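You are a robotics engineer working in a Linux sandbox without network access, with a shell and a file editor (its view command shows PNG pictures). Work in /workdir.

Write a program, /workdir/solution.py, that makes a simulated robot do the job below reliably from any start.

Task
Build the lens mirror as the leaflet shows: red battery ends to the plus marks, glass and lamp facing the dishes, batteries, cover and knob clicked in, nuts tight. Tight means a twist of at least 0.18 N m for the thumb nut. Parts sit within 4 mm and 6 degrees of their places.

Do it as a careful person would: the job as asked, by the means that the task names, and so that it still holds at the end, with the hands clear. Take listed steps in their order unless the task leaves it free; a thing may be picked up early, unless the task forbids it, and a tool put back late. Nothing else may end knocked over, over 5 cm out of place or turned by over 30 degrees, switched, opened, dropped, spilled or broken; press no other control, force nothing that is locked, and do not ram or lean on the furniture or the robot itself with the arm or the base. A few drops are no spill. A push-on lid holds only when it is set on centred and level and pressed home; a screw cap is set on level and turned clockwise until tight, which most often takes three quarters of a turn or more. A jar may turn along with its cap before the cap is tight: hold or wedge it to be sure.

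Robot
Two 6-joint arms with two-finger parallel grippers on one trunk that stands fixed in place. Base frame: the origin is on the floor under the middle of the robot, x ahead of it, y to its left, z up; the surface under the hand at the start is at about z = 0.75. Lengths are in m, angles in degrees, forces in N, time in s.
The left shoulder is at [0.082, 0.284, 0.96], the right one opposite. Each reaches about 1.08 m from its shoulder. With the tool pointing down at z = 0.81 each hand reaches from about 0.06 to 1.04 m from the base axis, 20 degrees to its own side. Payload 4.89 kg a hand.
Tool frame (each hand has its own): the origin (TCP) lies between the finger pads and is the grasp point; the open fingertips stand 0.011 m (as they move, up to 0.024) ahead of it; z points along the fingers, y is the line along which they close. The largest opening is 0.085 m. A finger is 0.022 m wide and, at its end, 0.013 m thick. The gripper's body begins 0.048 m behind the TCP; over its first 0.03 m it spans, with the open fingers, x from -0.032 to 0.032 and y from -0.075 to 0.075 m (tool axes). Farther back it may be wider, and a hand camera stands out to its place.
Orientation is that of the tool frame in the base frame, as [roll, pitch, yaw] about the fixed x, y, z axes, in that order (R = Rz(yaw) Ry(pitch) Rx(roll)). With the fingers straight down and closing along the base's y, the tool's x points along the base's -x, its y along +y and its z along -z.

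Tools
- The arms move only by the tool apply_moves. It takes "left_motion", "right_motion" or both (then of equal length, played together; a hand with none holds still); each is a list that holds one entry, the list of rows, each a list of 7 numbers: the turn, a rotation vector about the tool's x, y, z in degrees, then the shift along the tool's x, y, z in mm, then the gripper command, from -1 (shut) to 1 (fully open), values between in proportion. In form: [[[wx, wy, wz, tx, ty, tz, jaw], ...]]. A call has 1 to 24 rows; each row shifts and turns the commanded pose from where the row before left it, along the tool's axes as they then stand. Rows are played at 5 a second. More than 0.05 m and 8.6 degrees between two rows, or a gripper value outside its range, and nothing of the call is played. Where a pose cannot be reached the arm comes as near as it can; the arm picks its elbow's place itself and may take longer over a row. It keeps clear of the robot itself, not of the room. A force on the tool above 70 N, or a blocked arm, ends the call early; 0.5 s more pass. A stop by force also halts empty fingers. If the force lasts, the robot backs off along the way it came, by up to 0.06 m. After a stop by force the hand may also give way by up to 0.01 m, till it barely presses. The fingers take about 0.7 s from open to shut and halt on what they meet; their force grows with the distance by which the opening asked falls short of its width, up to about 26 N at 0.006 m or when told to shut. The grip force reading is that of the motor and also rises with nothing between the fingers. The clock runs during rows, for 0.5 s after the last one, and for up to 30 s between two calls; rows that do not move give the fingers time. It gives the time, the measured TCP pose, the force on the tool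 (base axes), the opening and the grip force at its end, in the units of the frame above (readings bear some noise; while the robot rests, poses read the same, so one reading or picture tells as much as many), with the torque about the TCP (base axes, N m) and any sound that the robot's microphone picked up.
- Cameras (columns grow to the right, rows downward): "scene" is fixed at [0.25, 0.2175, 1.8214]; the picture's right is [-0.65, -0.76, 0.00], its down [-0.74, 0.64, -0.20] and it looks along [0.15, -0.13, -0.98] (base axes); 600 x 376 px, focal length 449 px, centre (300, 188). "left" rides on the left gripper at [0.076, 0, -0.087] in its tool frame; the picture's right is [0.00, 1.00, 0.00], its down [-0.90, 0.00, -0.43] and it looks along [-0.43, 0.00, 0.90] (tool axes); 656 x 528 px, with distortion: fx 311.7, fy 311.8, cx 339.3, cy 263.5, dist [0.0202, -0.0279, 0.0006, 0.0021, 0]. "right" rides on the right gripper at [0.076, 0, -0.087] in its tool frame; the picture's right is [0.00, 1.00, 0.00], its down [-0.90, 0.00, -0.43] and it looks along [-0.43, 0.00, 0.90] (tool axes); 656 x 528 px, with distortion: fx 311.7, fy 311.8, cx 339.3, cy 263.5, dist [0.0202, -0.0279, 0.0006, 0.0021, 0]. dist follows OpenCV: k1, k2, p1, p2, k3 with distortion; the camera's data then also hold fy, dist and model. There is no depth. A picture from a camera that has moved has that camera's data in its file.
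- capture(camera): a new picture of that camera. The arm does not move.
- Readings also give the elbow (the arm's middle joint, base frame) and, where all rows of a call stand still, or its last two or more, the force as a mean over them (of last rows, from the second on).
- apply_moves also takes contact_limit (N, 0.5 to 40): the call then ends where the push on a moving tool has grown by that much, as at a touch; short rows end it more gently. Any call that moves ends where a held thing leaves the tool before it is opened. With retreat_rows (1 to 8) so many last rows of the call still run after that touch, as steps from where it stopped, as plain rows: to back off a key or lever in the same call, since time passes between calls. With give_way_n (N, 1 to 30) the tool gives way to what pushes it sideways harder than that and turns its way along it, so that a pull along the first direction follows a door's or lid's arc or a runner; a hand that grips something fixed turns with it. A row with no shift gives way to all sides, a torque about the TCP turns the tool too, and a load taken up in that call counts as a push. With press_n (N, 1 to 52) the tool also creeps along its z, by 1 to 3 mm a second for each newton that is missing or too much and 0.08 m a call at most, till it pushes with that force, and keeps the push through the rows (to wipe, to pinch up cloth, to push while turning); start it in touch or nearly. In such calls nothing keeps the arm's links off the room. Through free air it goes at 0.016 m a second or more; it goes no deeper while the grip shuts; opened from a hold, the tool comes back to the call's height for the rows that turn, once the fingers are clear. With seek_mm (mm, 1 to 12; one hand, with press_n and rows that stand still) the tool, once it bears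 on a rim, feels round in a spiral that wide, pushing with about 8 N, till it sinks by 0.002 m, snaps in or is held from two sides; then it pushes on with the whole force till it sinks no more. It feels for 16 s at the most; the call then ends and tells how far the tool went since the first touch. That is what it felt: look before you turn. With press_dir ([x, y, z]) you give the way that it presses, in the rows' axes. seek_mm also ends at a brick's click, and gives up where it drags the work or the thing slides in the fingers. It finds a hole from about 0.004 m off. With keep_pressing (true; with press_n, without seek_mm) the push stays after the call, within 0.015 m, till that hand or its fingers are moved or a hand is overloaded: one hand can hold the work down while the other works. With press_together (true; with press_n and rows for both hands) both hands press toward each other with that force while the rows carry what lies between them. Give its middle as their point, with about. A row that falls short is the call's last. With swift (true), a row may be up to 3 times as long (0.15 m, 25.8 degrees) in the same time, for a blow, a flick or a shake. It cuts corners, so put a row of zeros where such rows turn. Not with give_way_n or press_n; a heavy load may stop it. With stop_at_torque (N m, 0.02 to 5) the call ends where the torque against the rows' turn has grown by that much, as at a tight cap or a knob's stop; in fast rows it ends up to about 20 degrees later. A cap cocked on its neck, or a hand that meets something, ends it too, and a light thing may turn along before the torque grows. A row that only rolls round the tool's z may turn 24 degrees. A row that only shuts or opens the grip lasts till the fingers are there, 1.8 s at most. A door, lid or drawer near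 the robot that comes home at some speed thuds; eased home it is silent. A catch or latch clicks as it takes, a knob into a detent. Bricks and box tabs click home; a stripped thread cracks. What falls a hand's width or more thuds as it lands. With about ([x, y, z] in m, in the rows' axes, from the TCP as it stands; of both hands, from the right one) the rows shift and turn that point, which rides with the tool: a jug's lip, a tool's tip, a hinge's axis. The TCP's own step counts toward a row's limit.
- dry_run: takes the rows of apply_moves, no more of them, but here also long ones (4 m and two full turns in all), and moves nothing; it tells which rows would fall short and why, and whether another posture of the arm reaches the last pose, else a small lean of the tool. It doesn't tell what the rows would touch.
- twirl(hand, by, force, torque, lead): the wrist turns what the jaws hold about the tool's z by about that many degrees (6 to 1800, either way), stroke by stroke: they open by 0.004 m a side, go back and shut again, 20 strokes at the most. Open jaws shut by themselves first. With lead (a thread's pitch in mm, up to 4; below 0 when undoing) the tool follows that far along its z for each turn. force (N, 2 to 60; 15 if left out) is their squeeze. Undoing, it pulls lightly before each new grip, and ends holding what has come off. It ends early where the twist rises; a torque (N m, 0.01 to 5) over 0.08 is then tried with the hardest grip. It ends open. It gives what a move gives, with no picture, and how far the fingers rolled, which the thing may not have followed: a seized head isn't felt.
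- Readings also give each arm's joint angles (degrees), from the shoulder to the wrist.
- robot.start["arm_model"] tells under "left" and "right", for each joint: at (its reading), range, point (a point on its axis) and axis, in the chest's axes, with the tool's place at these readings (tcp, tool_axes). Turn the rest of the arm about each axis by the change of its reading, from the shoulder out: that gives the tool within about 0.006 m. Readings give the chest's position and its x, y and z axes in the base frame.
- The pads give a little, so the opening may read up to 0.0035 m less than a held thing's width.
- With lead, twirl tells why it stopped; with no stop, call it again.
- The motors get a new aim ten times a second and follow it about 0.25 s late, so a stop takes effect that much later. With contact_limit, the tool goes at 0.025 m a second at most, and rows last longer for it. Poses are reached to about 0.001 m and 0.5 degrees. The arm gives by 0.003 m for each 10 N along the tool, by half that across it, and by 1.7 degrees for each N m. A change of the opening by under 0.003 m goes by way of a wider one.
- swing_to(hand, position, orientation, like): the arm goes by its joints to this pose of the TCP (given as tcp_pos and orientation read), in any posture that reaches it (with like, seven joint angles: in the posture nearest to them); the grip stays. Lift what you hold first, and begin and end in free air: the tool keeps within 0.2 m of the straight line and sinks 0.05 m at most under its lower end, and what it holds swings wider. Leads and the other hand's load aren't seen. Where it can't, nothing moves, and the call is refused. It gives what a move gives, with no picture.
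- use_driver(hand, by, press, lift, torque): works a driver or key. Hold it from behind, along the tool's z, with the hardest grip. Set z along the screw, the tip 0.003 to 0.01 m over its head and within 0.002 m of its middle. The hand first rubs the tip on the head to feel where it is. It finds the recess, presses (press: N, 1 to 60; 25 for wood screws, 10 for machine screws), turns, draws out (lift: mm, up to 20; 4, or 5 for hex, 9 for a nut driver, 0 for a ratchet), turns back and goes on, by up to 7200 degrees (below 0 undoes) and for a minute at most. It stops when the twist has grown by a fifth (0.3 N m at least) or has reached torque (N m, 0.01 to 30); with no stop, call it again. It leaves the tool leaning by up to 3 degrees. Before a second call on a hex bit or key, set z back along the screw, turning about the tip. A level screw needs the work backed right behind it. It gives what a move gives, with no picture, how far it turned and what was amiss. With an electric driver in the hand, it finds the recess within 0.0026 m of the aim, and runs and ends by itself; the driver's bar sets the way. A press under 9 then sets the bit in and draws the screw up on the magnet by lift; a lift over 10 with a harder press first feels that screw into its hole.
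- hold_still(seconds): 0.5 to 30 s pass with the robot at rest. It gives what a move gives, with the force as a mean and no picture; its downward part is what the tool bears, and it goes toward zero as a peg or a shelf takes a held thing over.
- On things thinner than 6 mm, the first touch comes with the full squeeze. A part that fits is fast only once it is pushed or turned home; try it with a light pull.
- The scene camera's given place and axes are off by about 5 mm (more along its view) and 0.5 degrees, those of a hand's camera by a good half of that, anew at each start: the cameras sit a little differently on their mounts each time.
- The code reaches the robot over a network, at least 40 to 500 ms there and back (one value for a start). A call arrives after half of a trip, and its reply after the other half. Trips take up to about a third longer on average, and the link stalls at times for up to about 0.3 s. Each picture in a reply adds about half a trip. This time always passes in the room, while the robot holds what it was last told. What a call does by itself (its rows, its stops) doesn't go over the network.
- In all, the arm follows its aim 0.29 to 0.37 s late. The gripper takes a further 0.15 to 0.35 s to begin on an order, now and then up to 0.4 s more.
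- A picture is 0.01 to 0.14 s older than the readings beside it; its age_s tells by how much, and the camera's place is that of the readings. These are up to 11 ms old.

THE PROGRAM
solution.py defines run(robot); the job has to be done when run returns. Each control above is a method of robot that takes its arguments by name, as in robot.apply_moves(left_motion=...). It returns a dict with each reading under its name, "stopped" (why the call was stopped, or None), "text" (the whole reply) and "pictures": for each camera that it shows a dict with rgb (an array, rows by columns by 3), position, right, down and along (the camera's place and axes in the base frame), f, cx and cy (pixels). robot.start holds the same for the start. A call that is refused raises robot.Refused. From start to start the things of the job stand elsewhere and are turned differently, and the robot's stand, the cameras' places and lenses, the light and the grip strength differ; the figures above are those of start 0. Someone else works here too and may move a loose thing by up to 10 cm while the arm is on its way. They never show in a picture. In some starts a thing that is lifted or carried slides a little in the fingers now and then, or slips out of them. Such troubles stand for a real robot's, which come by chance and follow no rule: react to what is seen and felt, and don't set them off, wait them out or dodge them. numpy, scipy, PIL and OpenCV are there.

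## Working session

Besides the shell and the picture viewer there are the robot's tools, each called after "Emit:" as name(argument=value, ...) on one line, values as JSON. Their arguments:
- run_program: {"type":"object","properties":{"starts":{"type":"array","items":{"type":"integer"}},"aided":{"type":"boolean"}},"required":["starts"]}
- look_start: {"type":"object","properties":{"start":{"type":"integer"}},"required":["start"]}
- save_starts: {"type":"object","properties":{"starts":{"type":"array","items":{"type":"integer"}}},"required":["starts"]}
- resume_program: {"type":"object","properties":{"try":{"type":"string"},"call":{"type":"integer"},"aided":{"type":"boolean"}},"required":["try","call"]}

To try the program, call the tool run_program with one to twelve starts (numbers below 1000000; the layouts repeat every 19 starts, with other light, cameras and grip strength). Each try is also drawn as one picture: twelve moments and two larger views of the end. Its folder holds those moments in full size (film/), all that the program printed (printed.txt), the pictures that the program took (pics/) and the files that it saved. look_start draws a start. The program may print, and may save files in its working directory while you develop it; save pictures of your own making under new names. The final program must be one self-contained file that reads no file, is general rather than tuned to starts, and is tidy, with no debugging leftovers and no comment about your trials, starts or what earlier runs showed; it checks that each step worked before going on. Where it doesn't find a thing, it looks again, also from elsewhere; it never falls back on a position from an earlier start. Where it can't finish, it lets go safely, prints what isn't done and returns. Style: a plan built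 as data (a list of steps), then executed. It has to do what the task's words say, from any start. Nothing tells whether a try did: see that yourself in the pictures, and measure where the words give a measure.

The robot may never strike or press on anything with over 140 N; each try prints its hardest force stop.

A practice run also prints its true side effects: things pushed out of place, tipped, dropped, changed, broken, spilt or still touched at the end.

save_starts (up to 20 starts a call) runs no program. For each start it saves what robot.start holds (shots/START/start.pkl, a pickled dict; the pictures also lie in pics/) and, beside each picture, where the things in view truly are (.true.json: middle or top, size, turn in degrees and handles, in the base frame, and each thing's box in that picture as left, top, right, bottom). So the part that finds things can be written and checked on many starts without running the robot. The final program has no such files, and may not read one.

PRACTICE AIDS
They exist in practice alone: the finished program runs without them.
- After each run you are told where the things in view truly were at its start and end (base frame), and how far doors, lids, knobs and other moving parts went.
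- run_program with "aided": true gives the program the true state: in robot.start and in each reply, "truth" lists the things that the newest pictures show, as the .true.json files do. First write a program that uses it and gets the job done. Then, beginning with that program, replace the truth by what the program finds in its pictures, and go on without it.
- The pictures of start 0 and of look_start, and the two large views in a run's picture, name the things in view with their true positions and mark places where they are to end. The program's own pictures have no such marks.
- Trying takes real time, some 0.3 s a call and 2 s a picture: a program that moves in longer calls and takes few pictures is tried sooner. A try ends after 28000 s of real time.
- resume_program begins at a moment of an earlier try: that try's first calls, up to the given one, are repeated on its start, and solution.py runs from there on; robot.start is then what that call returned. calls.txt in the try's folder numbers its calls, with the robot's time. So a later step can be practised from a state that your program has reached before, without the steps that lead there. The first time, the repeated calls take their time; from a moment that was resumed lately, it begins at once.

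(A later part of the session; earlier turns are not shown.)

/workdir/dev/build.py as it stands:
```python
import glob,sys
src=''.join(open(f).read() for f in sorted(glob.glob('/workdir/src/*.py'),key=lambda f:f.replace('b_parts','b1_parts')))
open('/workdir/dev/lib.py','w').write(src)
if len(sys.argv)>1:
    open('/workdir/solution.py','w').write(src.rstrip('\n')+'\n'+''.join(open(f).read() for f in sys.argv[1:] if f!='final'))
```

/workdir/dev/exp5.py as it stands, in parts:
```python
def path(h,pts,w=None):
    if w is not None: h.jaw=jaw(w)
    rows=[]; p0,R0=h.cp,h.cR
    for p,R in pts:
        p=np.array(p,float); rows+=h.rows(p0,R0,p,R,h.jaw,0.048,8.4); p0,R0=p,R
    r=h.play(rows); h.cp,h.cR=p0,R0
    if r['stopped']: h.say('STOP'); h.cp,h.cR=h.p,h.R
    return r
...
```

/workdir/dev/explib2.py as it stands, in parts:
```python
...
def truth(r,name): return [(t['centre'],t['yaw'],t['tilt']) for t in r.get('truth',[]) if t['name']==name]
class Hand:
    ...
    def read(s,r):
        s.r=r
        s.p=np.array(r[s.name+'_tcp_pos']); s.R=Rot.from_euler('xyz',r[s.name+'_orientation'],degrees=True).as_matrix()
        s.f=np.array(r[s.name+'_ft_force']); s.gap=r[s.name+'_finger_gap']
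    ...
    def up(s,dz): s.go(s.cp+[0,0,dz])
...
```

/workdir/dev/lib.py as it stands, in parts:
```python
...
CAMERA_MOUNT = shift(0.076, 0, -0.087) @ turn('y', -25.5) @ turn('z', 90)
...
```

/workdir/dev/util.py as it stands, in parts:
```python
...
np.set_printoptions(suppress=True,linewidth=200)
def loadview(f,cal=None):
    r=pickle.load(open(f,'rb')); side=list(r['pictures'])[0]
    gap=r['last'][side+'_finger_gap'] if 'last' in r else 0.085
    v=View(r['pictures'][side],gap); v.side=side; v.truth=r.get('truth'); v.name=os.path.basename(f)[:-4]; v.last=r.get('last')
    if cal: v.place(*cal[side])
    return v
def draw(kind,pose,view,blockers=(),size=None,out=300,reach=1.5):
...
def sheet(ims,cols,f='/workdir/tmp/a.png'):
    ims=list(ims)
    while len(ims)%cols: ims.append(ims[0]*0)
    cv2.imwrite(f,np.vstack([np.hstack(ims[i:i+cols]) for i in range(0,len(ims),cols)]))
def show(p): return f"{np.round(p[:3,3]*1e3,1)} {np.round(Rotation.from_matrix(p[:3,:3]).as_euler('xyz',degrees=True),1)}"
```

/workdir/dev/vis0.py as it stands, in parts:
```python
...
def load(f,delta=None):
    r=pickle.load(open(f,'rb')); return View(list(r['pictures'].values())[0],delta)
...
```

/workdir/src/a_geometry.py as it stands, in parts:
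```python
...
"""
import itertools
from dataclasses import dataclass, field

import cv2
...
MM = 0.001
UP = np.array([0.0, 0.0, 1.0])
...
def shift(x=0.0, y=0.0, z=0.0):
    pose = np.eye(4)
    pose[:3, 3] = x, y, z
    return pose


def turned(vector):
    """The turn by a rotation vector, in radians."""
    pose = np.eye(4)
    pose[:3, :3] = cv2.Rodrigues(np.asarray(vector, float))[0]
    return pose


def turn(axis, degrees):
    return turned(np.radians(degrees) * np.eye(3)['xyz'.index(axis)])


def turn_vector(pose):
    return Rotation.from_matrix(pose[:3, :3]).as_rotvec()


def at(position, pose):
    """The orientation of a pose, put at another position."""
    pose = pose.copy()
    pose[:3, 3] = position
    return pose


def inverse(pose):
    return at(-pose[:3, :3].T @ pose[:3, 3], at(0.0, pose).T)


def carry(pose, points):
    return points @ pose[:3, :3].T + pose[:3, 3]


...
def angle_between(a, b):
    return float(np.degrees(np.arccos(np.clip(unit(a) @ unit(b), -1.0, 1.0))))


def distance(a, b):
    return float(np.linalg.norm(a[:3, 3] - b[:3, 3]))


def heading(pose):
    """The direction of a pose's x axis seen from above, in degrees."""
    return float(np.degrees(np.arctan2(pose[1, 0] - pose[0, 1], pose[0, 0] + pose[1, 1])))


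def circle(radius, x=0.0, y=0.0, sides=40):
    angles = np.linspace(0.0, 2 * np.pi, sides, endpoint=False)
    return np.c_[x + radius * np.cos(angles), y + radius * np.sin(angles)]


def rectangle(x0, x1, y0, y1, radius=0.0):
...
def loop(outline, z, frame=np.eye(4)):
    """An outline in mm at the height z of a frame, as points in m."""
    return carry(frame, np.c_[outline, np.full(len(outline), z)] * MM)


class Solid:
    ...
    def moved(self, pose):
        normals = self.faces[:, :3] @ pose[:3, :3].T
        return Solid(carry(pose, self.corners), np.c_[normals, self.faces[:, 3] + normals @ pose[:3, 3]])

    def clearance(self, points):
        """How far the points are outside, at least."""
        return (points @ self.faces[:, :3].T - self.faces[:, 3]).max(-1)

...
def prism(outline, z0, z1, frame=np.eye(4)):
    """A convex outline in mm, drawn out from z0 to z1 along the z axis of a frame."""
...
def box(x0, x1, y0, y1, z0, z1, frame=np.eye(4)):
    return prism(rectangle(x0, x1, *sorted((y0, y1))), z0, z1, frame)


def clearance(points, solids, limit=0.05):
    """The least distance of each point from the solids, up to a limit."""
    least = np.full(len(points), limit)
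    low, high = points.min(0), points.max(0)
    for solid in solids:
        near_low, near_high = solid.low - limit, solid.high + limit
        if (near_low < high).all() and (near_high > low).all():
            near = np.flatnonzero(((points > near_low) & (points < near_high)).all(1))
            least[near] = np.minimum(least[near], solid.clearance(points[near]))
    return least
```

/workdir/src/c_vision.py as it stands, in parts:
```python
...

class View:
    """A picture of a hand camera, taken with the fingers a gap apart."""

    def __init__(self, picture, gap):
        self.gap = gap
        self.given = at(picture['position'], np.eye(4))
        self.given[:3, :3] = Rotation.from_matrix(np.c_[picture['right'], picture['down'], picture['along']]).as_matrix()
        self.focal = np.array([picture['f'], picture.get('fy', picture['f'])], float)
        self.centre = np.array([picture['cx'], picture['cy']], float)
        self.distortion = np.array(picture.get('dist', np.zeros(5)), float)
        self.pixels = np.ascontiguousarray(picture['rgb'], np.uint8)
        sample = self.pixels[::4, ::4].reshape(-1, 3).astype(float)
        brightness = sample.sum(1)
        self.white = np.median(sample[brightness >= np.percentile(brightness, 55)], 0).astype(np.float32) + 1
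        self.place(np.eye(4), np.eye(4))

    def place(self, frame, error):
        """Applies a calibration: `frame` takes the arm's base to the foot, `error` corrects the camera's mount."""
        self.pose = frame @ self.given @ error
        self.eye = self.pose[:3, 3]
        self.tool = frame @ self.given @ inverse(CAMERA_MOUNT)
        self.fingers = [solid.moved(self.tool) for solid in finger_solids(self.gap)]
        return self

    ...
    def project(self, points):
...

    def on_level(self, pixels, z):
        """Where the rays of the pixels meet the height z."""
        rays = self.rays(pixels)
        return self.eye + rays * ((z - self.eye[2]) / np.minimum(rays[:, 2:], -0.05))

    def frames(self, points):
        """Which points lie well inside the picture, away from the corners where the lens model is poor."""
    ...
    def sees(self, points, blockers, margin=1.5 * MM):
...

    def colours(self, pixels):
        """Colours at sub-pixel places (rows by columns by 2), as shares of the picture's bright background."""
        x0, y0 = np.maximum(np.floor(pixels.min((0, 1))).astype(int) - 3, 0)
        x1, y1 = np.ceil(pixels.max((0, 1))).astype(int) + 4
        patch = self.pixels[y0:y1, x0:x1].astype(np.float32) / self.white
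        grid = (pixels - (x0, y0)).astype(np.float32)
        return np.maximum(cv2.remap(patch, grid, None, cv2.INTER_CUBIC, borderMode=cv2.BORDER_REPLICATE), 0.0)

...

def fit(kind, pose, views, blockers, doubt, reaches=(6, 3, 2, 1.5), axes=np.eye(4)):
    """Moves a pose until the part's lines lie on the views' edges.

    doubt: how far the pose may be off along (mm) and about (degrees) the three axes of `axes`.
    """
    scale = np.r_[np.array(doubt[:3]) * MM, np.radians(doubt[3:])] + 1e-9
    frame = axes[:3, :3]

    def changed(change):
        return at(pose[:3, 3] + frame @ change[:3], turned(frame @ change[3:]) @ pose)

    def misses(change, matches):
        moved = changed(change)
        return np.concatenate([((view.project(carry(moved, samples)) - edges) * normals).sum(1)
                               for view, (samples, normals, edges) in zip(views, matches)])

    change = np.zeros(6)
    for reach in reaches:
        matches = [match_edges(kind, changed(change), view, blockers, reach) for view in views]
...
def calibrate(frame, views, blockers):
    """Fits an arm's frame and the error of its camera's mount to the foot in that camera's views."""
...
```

```bash
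cd /workdir && git mv -f src/b_parts.py src/b1_parts.py 2>/dev/null || mv src/b_parts.py src/b1_parts.py
python - <<'E'
p='/workdir/src/a_geometry.py'
s=open(p).read()
i=s.index('def clearance(points, solids')
s=s[:i]+'''def clearances(points, radii, solids, limit):
    """How far a set of balls keeps from each solid that it comes nearer to than a limit."""
    lows, highs = points - (radii[:, None] + limit), points + (radii[:, None] + limit)
    low, high = lows.min(0), highs.max(0)
    found = []
    for solid in solids:
        if (solid.low < high).all() and (solid.high > low).all():
            near = ((highs > solid.low) & (lows < solid.high)).all(1)
            found.append((solid.clearance(points[near]) - radii[near]).min(initial=limit))
    return np.array([gap for gap in found if gap < limit])


'''
s=s.replace('''def circle(radius''','''def apart(a, b):
    """The angle between two poses, in degrees."""
    return float(np.degrees(np.linalg.norm(turn_vector(inverse(a) @ b))))


def raised(pose, height):
    return shift(z=height) @ pose


def sweep(start, goal, shares, spin=None):
    """Poses on the straight way from start to goal, turning by `spin` degrees about the vertical on the way."""
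    spin = heading(goal @ inverse(start)) if spin is None else spin
    rest = turn_vector(inverse(start) @ turn('z', -spin) @ goal)
    return [at(start[:3, 3] + share * (goal - start)[:3, 3], turn('z', share * spin) @ start @ turned(share * rest))
            for share in shares]


def circle(radius''',1)
s=s.replace("import itertools\nfrom dataclasses import dataclass, field\n","import functools\nimport itertools\nfrom dataclasses import dataclass, field\nfrom typing import Callable\n")
open(p,'w').write(s)

p='/workdir/src/c_vision.py'
s=open(p).read()
s=s.replace('''class View:
    """A picture of a hand camera, taken with the fingers a gap apart."""

    def __init__(self, picture, gap):
        self.gap = gap
        self.given = at(picture['position'], np.eye(4))
        self.given[:3, :3] = Rotation.from_matrix(np.c_[picture['right'], picture['down'], picture['along']]).as_matrix()
''','''def camera_pose(picture):
    axes = np.c_[picture['right'], picture['down'], picture['along']]
    return at(picture['position'], turned(Rotation.from_matrix(axes).as_rotvec()))


class View:
    """A picture of a hand camera that sits at `mount` on the tool, taken with the fingers a gap apart."""

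    def __init__(self, picture, mount, gap):
        self.given, self.mount, self.gap = camera_pose(picture), mount, gap
''')
s=s.replace("inverse(CAMERA_MOUNT)","inverse(self.mount)")
s=s.replace('''def fit(kind, pose, views, blockers, doubt, reaches=(6, 3, 2, 1.5), axes=np.eye(4)):
    """Moves a pose until the part's lines lie on the views' edges.

    doubt: how far the pose may be off along (mm) and about (degrees) the three axes of `axes`.
    """
    scale = np.r_[np.array(doubt[:3]) * MM, np.radians(doubt[3:])] + 1e-9
    frame = axes[:3, :3]

    def changed(change):
        return at(pose[:3, 3] + frame @ change[:3], turned(frame @ change[3:]) @ pose)
''','''def fit(kind, pose, views, blockers, doubt, reaches=(6, 3, 2, 1.5), pivot=None):
    """Moves a pose until the part's lines lie on the views' edges.

    doubt: how far the pose may be off along (mm) and about (degrees) the axes of the pivot, else of the part.
    """
    scale = np.r_[np.array(doubt[:3]) * MM, np.radians(doubt[3:])] + 1e-9
    pivot = pose if pivot is None else pivot
    local = inverse(pivot) @ pose

    def changed(change):
        return pivot @ at(change[:3], turned(change[3:])) @ local
''')
s=s.replace('''    def on_level(self, pixels, z):
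        """Where the rays of the pixels meet the height z."""
        rays = self.rays(pixels)
        return self.eye + rays * ((z - self.eye[2]) / np.minimum(rays[:, 2:], -0.05))

''','')
s=s.replace('''    def colours(self, pixels):''','''    def mask(self, blockers):
        """1 for the pixels that neither the fingers nor the blockers cover."""
        mask = np.ones(self.pixels.shape[:2], np.uint8)
        for solid in itertools.chain(self.fingers, blockers):
            cv2.fillConvexPoly(mask, cv2.convexHull(np.round(self.project(solid.corners)).astype(np.int32)), 0)
        return cv2.erode(mask, np.ones((3, 3), np.uint8))

    def colours(self, pixels):''')
open(p,'w').write(s)
E
cat > src/b1_parts.py <<'E'
# ---------------------------------------------------------------------------------------------------------------
# The kit. Sizes are in mm; each part's frame lies as the foot's does once the part is built in: x points from
# the dishes to the batteries, z up, and the foot's origin is the middle of its top.
# ---------------------------------------------------------------------------------------------------------------

ALONG_X = turn('y', 90)
ALONG_Y = turn('x', -90)
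HALF_TURN = turn('z', 180)
SPINS = tuple(turn('z', angle) for angle in range(0, 360, 15))
BOARD_TOP, TABLE_TOP = -27.5 * MM, -33.5 * MM


@dataclass
class Grip:
    """A way to hold a part from above, closing along its y (or its x), with the fingertips at the height `tips`."""
    width: float
    tips: float
    along_x: bool = False
    middle: float = 0.0
    slides: tuple = (0,)
    leans: tuple = (0, 12, -12, 24, -24, 36, -36)
    builds: bool = True


@dataclass(eq=False)
class Kind:
    """A kind of part, as the cameras and the fingers meet it.

    body: its solids, each with the tone (see View.tone) in which it stands out, or None if it does not.
    marks: closed lines on it, each with the tone that is stronger inside of it.
    grips: the ways to hold it. Those that do not build only serve to lay it somewhere else.
    twins: the turns about z that leave it the same.
    rolls: whether it is round about x.
    tell: a point and the tone that it has, which tell the part from itself turned round.
    racks: the places in which it stands on the board, if it does not lie about.
    """
    name: str
    body: list
    marks: list = field(default_factory=list)
    grips: list = field(default_factory=list)
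    twins: tuple = (np.eye(4),)
    rolls: bool = False
    tell: tuple = ()
    racks: tuple = ()

    def solids(self, pose):
        return [solid.moved(pose) for solid, _ in self.body]

    def corners(self, pose=np.eye(4)):
        return carry(pose, np.vstack([solid.corners for solid, _ in self.body]))

    @functools.cached_property
    def skin(self):
        return np.vstack([solid.skin(6 * MM) for solid, _ in self.body])

    def upright(self, pose):
        """The same pose, with the z axis of a part that rolls turned as far up as it goes."""
        return pose @ turn('x', np.degrees(np.arctan2(-pose[2, 1], pose[2, 2]))) if self.rolls else pose


def place(x, y, z, yaw=0):
    return shift(x * MM, y * MM, z * MM) @ turn('z', yaw)


def dish(colour):
    return Kind(f'{colour} dish', [(prism(circle(18.7), -7.6, 7.4), colour)], [(loop(circle(16.6), 7.4), 'dark')],
                [Grip(38, -0.5)], SPINS)


FOOT = Kind('foot', [(prism(rectangle(-69, 69, -92, 92, 14), -27.5, 0), None)],
            [(loop(circle(23.4, -42, 48), 0), 'blue'), (loop(circle(23.4, -42, -48), 0), 'green'),
             (loop(rectangle(-14.3, 6.3, 62.7, 81.3), 0), 'dark'),
             (loop(rectangle(-14.3, 6.3, -81.3, -62.7), 0), 'dark'),
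             (loop(rectangle(7.9, 62, -37.1, 37.1), 0), 'dark')])
BATTERY = Kind('battery', [(prism(circle(6.8, sides=32), -24, 24, ALONG_X), 'warm')],
               [(loop(circle(6.85, sides=32), 11.7, ALONG_X), 'any')],
               [Grip(14, -3.5, slides=(0, 6, -6)), Grip(50, -3.5, along_x=True, builds=False)],
               rolls=True, tell=((18, 0, 0), 'red'))
COVER = Kind('cover', [(box(-30, 30, -40, 40, 2.3, 4), 'dark'), (box(-15, 15, -5.5, 5.5, 4, 15.2), None),
                       (box(-26, 26, -36, 36, 0, 2.3), None)],
             [(loop(rectangle(-14.7, 14.7, -5.3, 5.3), 15.2), 'light')],
             [Grip(12, 6.5), Grip(30, 6.5, along_x=True)], (np.eye(4), HALF_TURN))
KNOB = Kind('knob', [(prism(circle(10.9), -7.2, 6.4), 'warm')], [], [Grip(22, -3.5)], SPINS)
BLUE_DISH, GREEN_DISH = dish('blue'), dish('green')
POST = Kind('post', [(prism(rectangle(-10, 10, -9, 9, 1.8), 0, 161.5), 'teal'),
                     (prism(circle(3, 0, 4, 12), 161.5, 187), None)],
            [(loop(rectangle(-4.5, 4.5, -161.5, -85), -9, ALONG_Y), 'dark')],
            [Grip(20, 131, along_x=True, leans=(0, 12, -12))],
            racks=(place(95, 185, -23.5), place(95, 255, -23.5)))
MIRROR = Kind('mirror', [(prism(circle(59.4, sides=72), -5.8, 5.8, ALONG_X), 'any'),
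                         (box(-4, 4, 59.4, 70, -10.4, 10.4), 'dark'), (box(-4, 4, -70, -59.4, -10.4, 10.4), 'dark')],
              [(loop(circle(54, sides=72), -5.8, ALONG_X), 'any')],
              [Grip(12, 27, along_x=True, leans=(0, 12, -12))], racks=(place(95, -212, 35.7),))
BAR = Kind('lamp bar', [(prism(rectangle(-13, 13, -88, 88, 6), -6.8, 6.7), 'teal'),
                        (box(-16.8, -13, -57.2, 57.2, -5, 4.4), 'light')],
           [(loop(circle(4.3, 0, y), 6.7), 'dark') for y in (-76, 76)],
           [Grip(30, -3, along_x=True, middle=-2, slides=(0, 15, -15, 30, -30)),
            Grip(30, -3, along_x=True, middle=-2, slides=(45, -45), builds=False)],
           tell=((-15, 0, 2), 'warm'))
NUT = Kind('nut', [(prism(circle(12.8), -3, 6.4), 'dark'), (prism(circle(8, sides=16), -7, -3), None)],
           [(loop(circle(3.2), 6.4), 'dark')], [Grip(25.5, -3.5)], SPINS)

BOARD = box(-118, 138, -308, 308, -33.5, -27.5)
TABLE = box(-1000, 1000, -1500, 1500, -100, -33.5)
KNOB_SHAFT = prism(circle(3, -42, 0, 12), 0, 10)
BOARD_FITTINGS = [box(79, 111, 169, 271, -27.5, -1), box(83, 107, -255, -169, -27.5, -5)] + [
    box(x - 3, x + 3, y - 11, y + 11, -27.5, -17) for x in (-83, -48) for y in (190, 232, 274)]


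def ground(points):
    """The height of the foot, the board or the table under the points."""
    over = [((points[..., :2] > solid.low[:2]) & (points[..., :2] < solid.high[:2])).all(-1)
            for solid in (FOOT.body[0][0], BOARD)]
    return np.select(over, [0.0, BOARD_TOP], TABLE_TOP)


E
cat > src/b2_hand.py <<'E'
# ---------------------------------------------------------------------------------------------------------------
# The hand's shape, in the tool frame
# ---------------------------------------------------------------------------------------------------------------

WIDEST = 85 * MM
POINTING_DOWN = turn('y', 180)
LINK_RADIUS = 65 * MM


def tip_reach(gap):
    """How far the fingertips stand ahead of the TCP: they swing forward as they close."""
    return np.sqrt(0.0571 ** 2 - (gap / 2 - 0.0049) ** 2) - 0.033


def finger_solids(gap):
    """Both fingers (pad, knuckle and two links each), and the palm."""
    half, tip = gap / 2 / MM, tip_reach(gap) / MM
    solids = []
    for side in (1, -1):
        solids += [box(-11, 11, side * half, side * (half + 13), tip - 38, tip),
                   box(-14, 14, side * (half + 8), side * (half + 23), tip - 40, tip - 22),
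                   box(-20, 20, side * (half + 1), side * (half + 33), tip - 60, tip - 37),
                   box(-20, 20, side * 8, side * (63 + 0.28 * half), -95, tip - 60)]
    return solids + [box(-32, 32, -42, 42, -110, -66)]


@functools.cache
def hand_balls(gap):
    """Points on the hand, and the room that each needs: little at the fingertips, more further up."""
    solids = finger_solids(gap) + [box(-42, 42, -45, 45, -150, -85), box(30, 105, -35, 35, -135, -68)]
    points = np.vstack([solid.skin(5 * MM if solid.high[2] > -0.02 else 9 * MM) for solid in solids])
    return points, np.interp(tip_reach(gap) - points[:, 2], [0.015, 0.06, 0.1], [0.0, 3 * MM, 6 * MM])


def holds(kind):
    """All the ways to hold a kind of part: (the grip, the tool's pose in the part's frame, how awkward it is)."""
    for rank, grip in enumerate(kind.grips):
        for lean, slide, spin in itertools.product(grip.leans, grip.slides,
                                                   SPINS if kind.twins is SPINS else (np.eye(4), HALF_TURN)):
            tips = grip.tips + 11 * abs(np.sin(np.radians(lean)))
            tool = (place(grip.middle, 0, 0, 90 * grip.along_x) @ spin @ place(slide, 0, tips)
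                    @ turn('y', lean) @ POINTING_DOWN @ shift(z=-tip_reach(grip.width * MM)))
            yield grip, tool, 0.4 * rank + (lean / 24) ** 2 + 0.025 * abs(lean) + 0.015 * abs(slide)


E
cat > src/d_search.py <<'E'
# ---------------------------------------------------------------------------------------------------------------
# Searching the pictures
# ---------------------------------------------------------------------------------------------------------------

CELL = 2 * MM
GRID = np.stack(np.meshgrid(np.arange(-0.32, 0.36, CELL), np.arange(-0.54, 0.56, CELL), indexing='ij'), -1)
GOOD_SHARE = 0.5


def overhead(views, blockers, height):
    """The views merged into one picture of the grid from above, at the given heights; white where none sees it."""
    points = np.dstack([GRID, np.broadcast_to(height, GRID.shape[:2])])
    total, weights = np.full(points.shape, 1e-3), np.full(points.shape[:2], 1e-3)
    for view in views:
        pixels = view.project(points).astype(np.float32)
        seen = view.frames(points) * cv2.remap(view.mask(blockers), pixels, None, cv2.INTER_NEAREST)
        weight = seen * (view.eye[2] - height) ** 4 / ((points - view.eye) ** 2).sum(-1) ** 3
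        total += weight[..., None] * cv2.remap(view.pixels, pixels, None, cv2.INTER_LINEAR) / view.white
        weights += weight
    return (total / weights[..., None]).astype(np.float32)


def likely_places(tones, shape, yaws, count):
    """The places where a shape (a picture in grid cells, about its middle) stands out most from what is round it."""
    tones = np.clip(tones, -0.2, 1.0).astype(np.float32)
    middle = (len(shape) - 1) / 2
    responses = []
    for yaw in yaws:
        inside = cv2.warpAffine(shape, cv2.getRotationMatrix2D((middle, middle), yaw, 1), shape.shape)
        around = cv2.dilate(inside, np.ones((9, 9))) - cv2.dilate(inside, np.ones((3, 3)))
        responses.append(cv2.filter2D(tones, -1, inside / inside.sum() - around / around.sum()))
    best, turns = np.max(responses, 0), np.argmax(responses, 0)
    peaks = np.argwhere((best == ndimage.maximum_filter(best, 11)) & (best > 0.15))
    return [shift(*GRID[row, column]) @ turn('z', yaws[turns[row, column]])
            for row, column in sorted(peaks, key=lambda peak: -best[tuple(peak)])[:count]]


def footprint(corners):
    """The outline of some corners, seen from above, as a picture in grid cells."""
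    half = int(np.linalg.norm(corners[:, :2], axis=1).max() / CELL) + 7
    shape = np.zeros((2 * half + 1, 2 * half + 1), np.float32)
    return cv2.fillConvexPoly(shape, cv2.convexHull(np.round(corners[:, 1::-1] / CELL + half).astype(np.int32)), 1.0)


def find_foot(views):
    """The pose of the foot, from its blue and its green ring; None if it is not to be seen."""
    picture = overhead(views, [], 0.0)
    ring = footprint(loop(circle(23), 0))
    ring -= cv2.erode(ring, np.ones((5, 5)))
    blues, greens = (likely_places(View.tone(picture, tone), ring, [0], 6) for tone in ('blue', 'green'))
    fits = []
    for blue, green in itertools.product(blues, greens):
        if abs(distance(blue, green) - 96 * MM) < 10 * MM:
            across = (blue - green)[:3, 3]
            pose = at((blue + green)[:3, 3] / 2, turned(np.arctan2(-across[0], across[1]) * UP)) @ place(42, 0, 0)
            fits.append(fit(FOOT, pose, views, [], (10, 10, 5, 0, 0, 5), (6, 4, 3, 2)))
    best = max(fits, key=lambda found: found.score, default=None)
    return best.pose if best and best.share > 0.3 else None


def best_views(kind, pose, views, blockers, count=5):
    """The views that show most of a part, and show it largest."""
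    points = carry(pose, kind.skin[::max(1, len(kind.skin) // 30)])
    merits = [view.sees(points, blockers).mean() / np.linalg.norm(view.eye - points.mean(0)) for view in views]
    return [views[index] for index in np.argsort(merits)[::-1][:count] if merits[index] > 0.3 * max(merits)]


def tone_at(point, tone, views, blockers):
    """The mean tone of a point in the views that see it."""
    tones = [View.tone(view.colours(view.project(point[None, None])), tone)[0, 0]
             for view in views if view.sees(point[None], blockers, 0.0)[0]]
    return float(np.mean(tones)) if tones else 0.0


def fit_either_way(kind, pose, views, blockers, doubt):
    """Fits a part that is roughly at a pose, or turned round there."""
    views = best_views(kind, pose, views, blockers)
    if not views:
        return None
    rough = fit(kind, pose, views, blockers, doubt, (9, 6, 4)).pose
    fits = [fit(kind, kind.upright(rough @ way), views, blockers, doubt, (4, 2.5, 1.5))
            for way in ((np.eye(4), HALF_TURN) if len(kind.twins) == 1 else (np.eye(4),))]

    def merit(found):
        point, tone = kind.tell or (None, None)
        return found.share + (tone_at(carry(found.pose, np.array(point) * MM), tone, views, blockers) if tone else 0)

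    return max(fits, key=merit)


def rests(kind, pose):
    """Whether a part at this pose lies on something, and not in the air or in the table."""
    points = carry(pose, kind.skin)
    heights = points[:, 2] - ground(points)
    return heights.min() < 5 * MM and np.percentile(heights, 20) > -4 * MM


def find_parts(kind, views, blockers, count):
    """The fits of up to `count` parts of a kind, in their racks or wherever they lie."""
    if kind.racks:
        fits = [fit_either_way(kind, rack, views, blockers, (4, 4, 2, 3, 3, 3)) for rack in kind.racks]
        return [found for found in fits if found and found.share > GOOD_SHARE][:count]
    solid, tone = kind.body[0]
    bottom = kind.corners()[:, 2].min()
    picture = overhead(views, blockers, ground(GRID) + (solid.low[2] + solid.high[2]) / 2 - bottom)
    yaws = [0] if kind.twins is SPINS else range(0, 180, 6)
    fits = []
    for pose in likely_places(View.tone(picture, tone), footprint(solid.corners), yaws, count + 4):
        pose = raised(pose, ground(carry(pose, kind.skin)).mean() - bottom)
        others = blockers + [solid for found in fits for solid in kind.solids(found.pose)]
        found = fit_either_way(kind, pose, views, others + FOOT.solids(np.eye(4)), (5, 5, 3, 15, 15, 8))
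        if found and found.share > GOOD_SHARE and rests(kind, found.pose):
            if all(distance(found.pose, other.pose) > 10 * MM for other in fits):
                fits.append(found)
    return sorted(fits, key=lambda found: -found.share)[:count]


def print_points(views):
    """Points in space of the fine print and other details that two of the views have in common."""
    features = []
    for view in views:
        marks, looks = cv2.SIFT_create(1200).detectAndCompute(cv2.cvtColor(view.pixels, cv2.COLOR_RGB2GRAY), view.mask([]))
        if len(marks) > 10:
            features.append((view.eye, view.rays([mark.pt for mark in marks]), looks))
    points = [np.zeros((0, 3))]
    for (eye, rays, looks), (other_eye, other_rays, other_looks) in itertools.combinations(features, 2):
        pairs = [(best.queryIdx, best.trainIdx) for best, second in cv2.BFMatcher().knnMatch(looks, other_looks, 2)
                 if best.distance < 0.85 * second.distance]
        first, second = np.array(pairs, int).reshape(-1, 2).T
        normals = np.cross(rays[first], other_rays[second])
        sines = np.linalg.norm(normals, axis=1) + 1e-9
        lengths = (np.cross(other_eye - eye, other_rays[second]) * normals).sum(1) / sines ** 2
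        meet = (np.abs(normals @ (other_eye - eye)) / sines < 2 * MM) & (sines > 0.15) & (lengths > 0.05)
        points.append((eye + lengths[:, None] * rays[first])[meet])
    return np.vstack(points)


def find_leaflets(views):
    """The leaflets that stand behind the board, leaning back, each as a solid."""
    points = print_points(views)
    points = points[(points[:, 0] > 0.12) & (points[:, 2] > TABLE_TOP + 15 * MM) & (points[:, 2] < 0.28)]
    points = np.unique(np.round(points / (2 * MM)), axis=0) * 2 * MM
    leaflets = []
    frames = [turn('z', yaw) @ turn('y', lean) for yaw in range(-60, 61) for lean in range(18, 35, 2)]
    while len(points) >= 15 and len(leaflets) < 3:
        depths = np.array([frame[:3, 0] for frame in frames]) @ points.T
        bins = np.arange(0, 0.8, 2 * MM)
        votes = ndimage.uniform_filter1d(np.array([np.histogram(row, bins)[0] for row in depths], float), 3) * 3
        best, depth = np.unravel_index(votes.argmax(), votes.shape)
        if votes.max() < 15:
            break
        frame = frames[best] @ shift(bins[depth] + MM)
        local = carry(inverse(frame), points) / MM
        left, right = np.percentile(local[np.abs(local[:, 0]) < 4, 1], [2, 98])
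        unseen = max(420 - (right - left), 30)
        low, high = ((z - frame[2, 3]) / frame[2, 2] / MM for z in (TABLE_TOP, 0.245))
        leaflets.append(box(-4, 15, left - unseen, right + unseen, low, high, frame))
        points = points[(np.abs(local[:, 0]) > 12) | (local[:, 1] < left - unseen) | (local[:, 1] > right + unseen)]
    return leaflets


E
cd dev && sed -i "s/,key=lambda f:f.replace('b_parts','b1_parts')//" build.py && sed -i "s/View(r\['pictures'\]\[side\],gap)/View(r['pictures'][side],MOUNT,gap)/; s/^def loadview/MOUNT=shift(0.076, 0, -0.087) @ turn('y', -25.5) @ turn('z', 90)\ndef loadview/" util.py && python build.py && cat > t_find.py <<'E'
from util import *
NAMES={'battery':'battery','cover':'battery cover','knob':'dimmer knob','blue dish':'lens dish','green dish':'lens dish','post':'grooved post','mirror':'round mirror','lamp bar':'lamp bar','nut':'thumb nut'}
ims=[]
for s,F in ((1,(0.3734,0.0294,0.7835)),(4,(0.4734,-0.0206,0.7835)),(6,(0.4734,-0.0706,0.7835)),(12,(0.5734,-0.1206,0.7835))):
    d=f'/workdir/runs/007_start{s}/'; t0=time.time()
    first=[loadview(d+f'first_{k}.pkl') for k in('left','right')]; frame=shift(-0.45,0,-0.783)
    foot=find_foot([v.place(frame,np.eye(4)) for v in first]); frame=inverse(foot)@frame
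    print('start',s,'foot',show(inverse(frame)),round(time.time()-t0,1))
    V=[]
    for side in('left','right'):
        W=[loadview(f) for f in sorted(glob.glob(d+f'cal_{side}*.pkl')+glob.glob(d+f'sv_{side}*.pkl')+glob.glob(d+f'first_{side}.pkl'))]
        c=calibrate(frame,W,[]); V+=[v.place(*c) for v in W]
    T={json for json in ()}; truth=[]
    for v in V:
        for t in v.truth:
            if t not in truth: truth.append(t)
    blockers=list(BOARD_FITTINGS)
    for kind,n in((POST,2),(MIRROR,1),(BAR,1),(BLUE_DISH,1),(GREEN_DISH,1),(BATTERY,3),(KNOB,1),(COVER,1),(NUT,2)):
        t0=time.time(); fits=find_parts(kind,V,blockers,n); out=[]
        for f in fits:
            blockers+=kind.solids(f.pose); c=kind.corners(); p=carry(f.pose,(c.min(0)+c.max(0))/2)+F
            t=min((t for t in truth if t['name']==NAMES[kind.name]),key=lambda t:np.linalg.norm(p-t['centre']))
            P=kind.upright(f.pose)
            out.append(f"{np.round((p-t['centre'])*1e3,1)} sh {f.share:.2f} tilt {angle_between(P[:3,2],UP):.0f}/{t['tilt']}"+('' if kind.twins is SPINS else f" yaw {(heading(P)-t['yaw']+180)%360-180:.0f}"))
        print(f'  {kind.name} {len(fits)}/{n} {time.time()-t0:.1f}s',' | '.join(out))
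    t0=time.time(); L=find_leaflets([v for v in V if not v.name.startswith('cal')])
    print('  leaflets',round(time.time()-t0,1),[(np.round(l.low+F,3).tolist(),np.round(l.high+F,3).tolist(),round(np.degrees(np.arctan2(l.faces[3,1],l.faces[3,0])))) for l in L],[(t['centre'],t['yaw'],t.get('size')) for t in truth if 'leaflet' in t['name']])
    ims.append((np.clip(overhead(V,BOARD_FITTINGS,ground(GRID)+0.007)*200,0,255).astype(np.uint8))[:,:,::-1])
sheet(ims,2)
E
python t_find.py
```

```text
Traceback (most recent call last):
  File "/workdir/dev/t_find.py", line 7, in <module>
    foot=find_foot([v.place(frame,np.eye(4)) for v in first]); frame=inverse(foot)@frame
                                                                     ~~~~~~~^^^^^^
  File "/workdir/dev/lib.py", line 54, in inverse
    return at(-pose[:3, :3].T @ pose[:3, 3], at(0.0, pose).T)
               ~~~~^^^^^^^^
TypeError: 'NoneType' object is not subscriptable
```

```bash
cd /workdir/dev && cat > t_x.py <<'E'
from util import *
d='/workdir/runs/007_start1/'
first=[loadview(d+f'first_{k}.pkl').place(shift(-0.45,0,-0.783),np.eye(4)) for k in('left','right')]
picture=overhead(first,[],0.0)
ring = footprint(loop(circle(23), 0)); ring -= cv2.erode(ring, np.ones((5, 5)))
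for tone in('blue','green'):
    t=View.tone(picture,tone); print([np.round(p[:2,3],3) for p in likely_places(t,ring,[0],6)], t[int((0.3314-0.45+0.32)/CELL)-14:,:][:28,int((0.54+0.0294+(0.048 if tone=='blue' else -0.048))/CELL)].round(2))
E
python t_x.py
```

```text
[array([-0.132,  0.492]), array([-0.114,  0.076]), array([-0.136,  0.558]), array([-0.178, -0.006]), array([-0.134,  0.522])] [-0.07 -0.07 -0.07 -0.    0.1   0.24  0.48  0.41  0.13  0.04  0.06  0.06  0.06  0.06  0.06  0.06  0.06  0.06  0.06  0.07  0.06  0.07  0.06  0.06  0.05  0.06  0.16  0.4 ]
[array([-0.038,  0.492]), array([-0.032,  0.53 ])] [ 0.01  0.    0.02  0.08  0.09  0.08  0.14  0.1   0.02 -0.01 -0.01 -0.01 -0.01 -0.01 -0.01 -0.01 -0.01 -0.01 -0.01 -0.01 -0.02 -0.01 -0.02 -0.01  0.01  0.09  0.15  0.11]
```

```bash
cd /workdir/dev && sed -i "s/(loop(circle(23.4, -42, -48), 0), 'green')/(loop(circle(23.4, -42, -48), 0), 'teal')/" ../src/b1_parts.py && sed -i "s/likely_places(View.tone(picture, tone), ring, \[0\], 6) for tone in ('blue', 'green'))/likely_places(4 * View.tone(picture, tone), ring, [0], 12) for tone in ('blue', 'teal'))/" ../src/d_search.py && python build.py && python t_find.py
```

```text
start 1 foot [377.8  29.2 785. ] [0.  0.  0.3] 0.9
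  post 2/2 0.8s [ 0.8  0.5 -0.3] sh 0.87 tilt 0/0 yaw 90 | [ 0.8  0.3 -0.3] sh 0.87 tilt 0/0 yaw 90
  mirror 1/1 0.8s [ 0.3  0.4 -0.3] sh 0.64 tilt 1/0 yaw 90
  lamp bar 1/1 4.8s [ 0.7  0.5 -1.2] sh 0.90 tilt 13/14 yaw 90
  blue dish 1/1 2.6s [ 0.5  0.5 -0.4] sh 0.87 tilt 20/20
  green dish 1/1 2.6s [0.7 0.9 0.7] sh 0.70 tilt 0/0
  battery 3/3 4.6s [-0.4  0.1 -0.1] sh 0.96 tilt 0/87 yaw 90 | [1.  0.8 0.1] sh 0.95 tilt 0/33 yaw 89 | [ 0.8  0.5 -0.1] sh 0.95 tilt 0/58 yaw 90
  knob 1/1 2.5s [0.4 0.2 0.8] sh 0.79 tilt 5/0
  cover 0/1 3.3s 
  nut 2/2 3.0s [ 0.6 -0.  -0.2] sh 1.00 tilt 3/0 | [ 0.9  0.3 -0.3] sh 0.97 tilt 1/0
  leaflets 1.4 [([0.603, -0.182, 0.743], [0.845, 0.344, 1.03], 9)] [([0.742, 0.076, 0.883], -81.0, [0.42, 0.193, 0.265])]
start 4 foot [472.6 -23.5 779.8] [-0.   0.  -0.1] 0.6
  post 2/2 0.5s [0.8 0.6 0. ] sh 0.86 tilt 0/0 yaw 90 | [ 0.6  0.4 -0.2] sh 0.88 tilt 0/0 yaw 90
  mirror 1/1 0.5s [ 0.4  0.1 -0.1] sh 0.67 tilt 1/0 yaw 90
  lamp bar 1/1 4.4s [ 0.6  0.4 -0.7] sh 0.83 tilt 1/0 yaw 90
  blue dish 1/1 2.4s [0.2 0.4 0.3] sh 0.81 tilt 11/10
  green dish 1/1 2.6s [ 0.3 -0.2 -0.2] sh 0.63 tilt 3/0
  battery 3/3 4.2s [0.  0.6 0.1] sh 0.96 tilt 1/0 yaw 90 | [ 0.6 -0.2  0. ] sh 0.95 tilt 0/0 yaw 90 | [ 0.1 -0.1 -0.3] sh 0.92 tilt 0/0 yaw 90
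  knob 1/1 2.6s [ 0.2  1.  -0.2] sh 0.74 tilt 2/0
  cover 0/1 4.1s 
  nut 2/2 4.1s [ 0.1  0.5 -0.1] sh 0.98 tilt 3/0 | [ 0.5  0.3 -0.2] sh 0.95 tilt 3/0
  leaflets 1.9 [([0.75, -0.177, 0.742], [0.954, 0.338, 1.03], 3)] [([0.867, 0.069, 0.883], -87.0, [0.42, 0.193, 0.265])]
start 6 foot [471.1 -75.6 780.6] [-0.   0.   0.1] 0.9
  post 2/2 0.8s [ 0.9  0.4 -0.3] sh 0.89 tilt 0/0 yaw 90 | [ 0.8  0.3 -0.3] sh 0.89 tilt 0/0 yaw 90
  mirror 1/1 0.6s [-0.1  0.4 -0.4] sh 0.62 tilt 1/0 yaw 90
  lamp bar 1/1 5.1s [-0.1 -0.1 -0.6] sh 0.82 tilt 1/0 yaw 90
  blue dish 1/1 2.7s [0.  0.3 0.2] sh 0.82 tilt 12/11
  green dish 1/1 2.6s [0.4 0.3 0.5] sh 0.75 tilt 1/0
  battery 3/3 4.5s [ 0.6 -0.3 -0.5] sh 0.97 tilt 0/0 yaw 90 | [0.5 1.1 0.2] sh 0.96 tilt 1/0 yaw 89 | [ 1.2  0.3 -0.1] sh 0.96 tilt 1/0 yaw 90
  knob 1/1 2.3s [0.  0.5 0.3] sh 0.84 tilt 5/0
  cover 1/1 3.8s [-2.   0.7 -0.8] sh 0.54 tilt 3/9 yaw -90
  nut 2/2 3.4s [ 0.8  0.3 -0.4] sh 0.99 tilt 3/0 | [ 0.3  0.6 -0.7] sh 0.99 tilt 3/0
  leaflets 1.4 [([0.699, -0.319, 0.742], [0.953, 0.207, 1.03], -9)] [([0.84, -0.061, 0.883], -99.0, [0.42, 0.193, 0.265])]
start 12 foot [ 569.4 -119.6  782.4] [ 0.   0.  -0.2] 0.8
  post 2/2 0.7s [ 0.7  0.6 -0.5] sh 0.70 tilt 0/0 yaw 90 | [0.6 0.7 0.1] sh 0.82 tilt 0/0 yaw 90
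  mirror 1/1 0.6s [-0.1  0.3 -0.3] sh 0.73 tilt 1/0 yaw 90
  lamp bar 1/1 5.4s [ 0.7  0.4 -0.9] sh 0.77 tilt 1/0 yaw 90
  blue dish 1/1 3.0s [0.1 0.6 0.4] sh 0.79 tilt 0/0
  green dish 1/1 2.7s [ 0.5  0.5 -0.2] sh 0.77 tilt 0/0
  battery 3/3 4.7s [ 0.9  1.2 -0.1] sh 0.97 tilt 7/13 yaw 92 | [-0.2  0.7  0.5] sh 0.90 tilt 1/0 yaw 90 | [ 0.4 -0.2  0.3] sh 0.90 tilt 8/15 yaw 88
  knob 1/1 2.3s [ 0.8  0.2 -0.2] sh 0.87 tilt 1/0
  cover 0/1 3.5s 
  nut 1/2 2.9s [0.7 0.2 0.1] sh 1.00 tilt 3/0
  leaflets 1.1 [([0.81, -0.463, 0.743], [0.985, 0.12, 1.03], -1)] [([0.917, -0.137, 0.883], -91.0, [0.42, 0.193, 0.265])]
```

View /workdir/tmp/a.png

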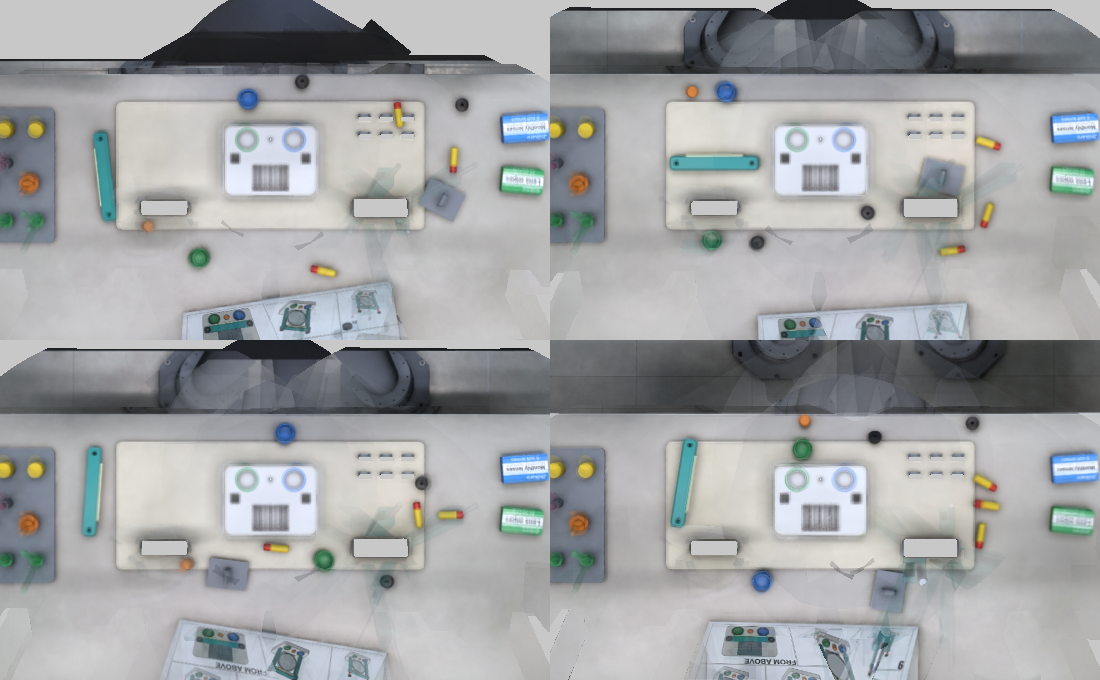

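```bash
cd /workdir/dev && cat > sets.py <<'E'
from util import *
FS={1:(0.3734,0.0294,0.7835),4:(0.4734,-0.0206,0.7835),6:(0.4734,-0.0706,0.7835),12:(0.5734,-0.1206,0.7835)}
def get(s):
    d=f'/workdir/runs/007_start{s}/'; V=[]; fn=f'/workdir/tmp/cal7_{s}.pkl'
    cal=pickle.load(open(fn,'rb')) if os.path.exists(fn) else {}
    for side in('left','right'):
        W=[loadview(f) for f in sorted(glob.glob(d+f'cal_{side}*.pkl')+glob.glob(d+f'sv_{side}*.pkl')+glob.glob(d+f'first_{side}.pkl'))]
        if side not in cal: cal[side]=calibrate(inverse(shift(*FS[s])),W,[])
        V+=[v.place(*cal[side]) for v in W]
    pickle.dump(cal,open(fn,'wb'))
    truth=[]
    for v in V:
        for t in v.truth:
            if t not in truth: truth.append(t)
    return V,truth
E
cat > t_x.py <<'E'
from sets import *
ims=[]
for s in FS:
    V,truth=get(s); bl=list(BOARD_FITTINGS)+[x for r in POST.racks for x in POST.solids(r)]+MIRROR.solids(MIRROR.racks[0])
    for kind,name in((COVER,'battery cover'),)+(((NUT,'thumb nut'),) if s==12 else()):
      solid,tone=kind.body[0]
      pic=overhead(V,bl,ground(GRID)+0.003)
      c=likely_places(View.tone(pic,tone),footprint(solid.corners),range(0,180,6),12)
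      for t in [t for t in truth if t['name']==name]:
        p=np.array(t['centre'])-FS[s]; d=[np.linalg.norm(q[:2,3]-p[:2]) for q in c]; k=int(np.argmin(d))
        pose=raised(c[k],ground(carry(c[k],kind.skin)).mean()-kind.corners()[:,2].min())
        f=fit_either_way(kind,pose,V,bl+FOOT.solids(np.eye(4)),(5,5,3,15,15,8))
        print(s,name,t['yaw'],t['tilt'],np.round(p*1e3),'rank',k,round(d[k]*1e3),round(heading(c[k])),show(f.pose),f.seen,f.matched)
        if kind is COVER or t['tilt']>5: ims+=[draw(kind,f.pose,v,bl,out=250) for v in best_views(kind,f.pose,V,bl)]
sheet(ims,5)
E
python t_x.py
```

```text
1 battery cover 63.0 4 [ 78. 344. -21.] rank 6 291 144 [-194.5  263.7  -33.4] [ -4.7  11.2 143.9] [88 79 30 72 63] [ 4  5  3 11  5]
4 battery cover 76.0 0 [ 33. 244. -19.] rank 5 13 78 [ 44.8 252.3 -28.5] [-1.8 -0.3 75.5] [105 103 100  84  79] [43 49 50 33 34]
6 battery cover -97.0 9 [149. -86. -20.] rank 1 3 174 [146.1 -85.7 -28.9] [  0.5  -3.4 172.6] [181 176 132 121 101] [ 74 119  38  88  66]
12 battery cover -9.0 2 [182. 137. -23.] rank 5 12 0 [167.4 136.7 -33.3] [ 0.3  6.9 -0.1] [159 154 128  94 128] [31 39 33 32 32]
12 thumb nut 165.0 36 [-125.  108.  -23.] rank 0 1 48 [-125.9  108.7  -23.9] [  6.2 -13.3  47.6] [67 73 49 44 41] [40 48 17 13 12]
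12 thumb nut -23.0 0 [-154.  304.  -26.] rank 1 2 90 [-153.7  303.8  -26.1] [-2.7  2.1 90.3] [50 49 49 41 30] [50 49 49 41 30]
```

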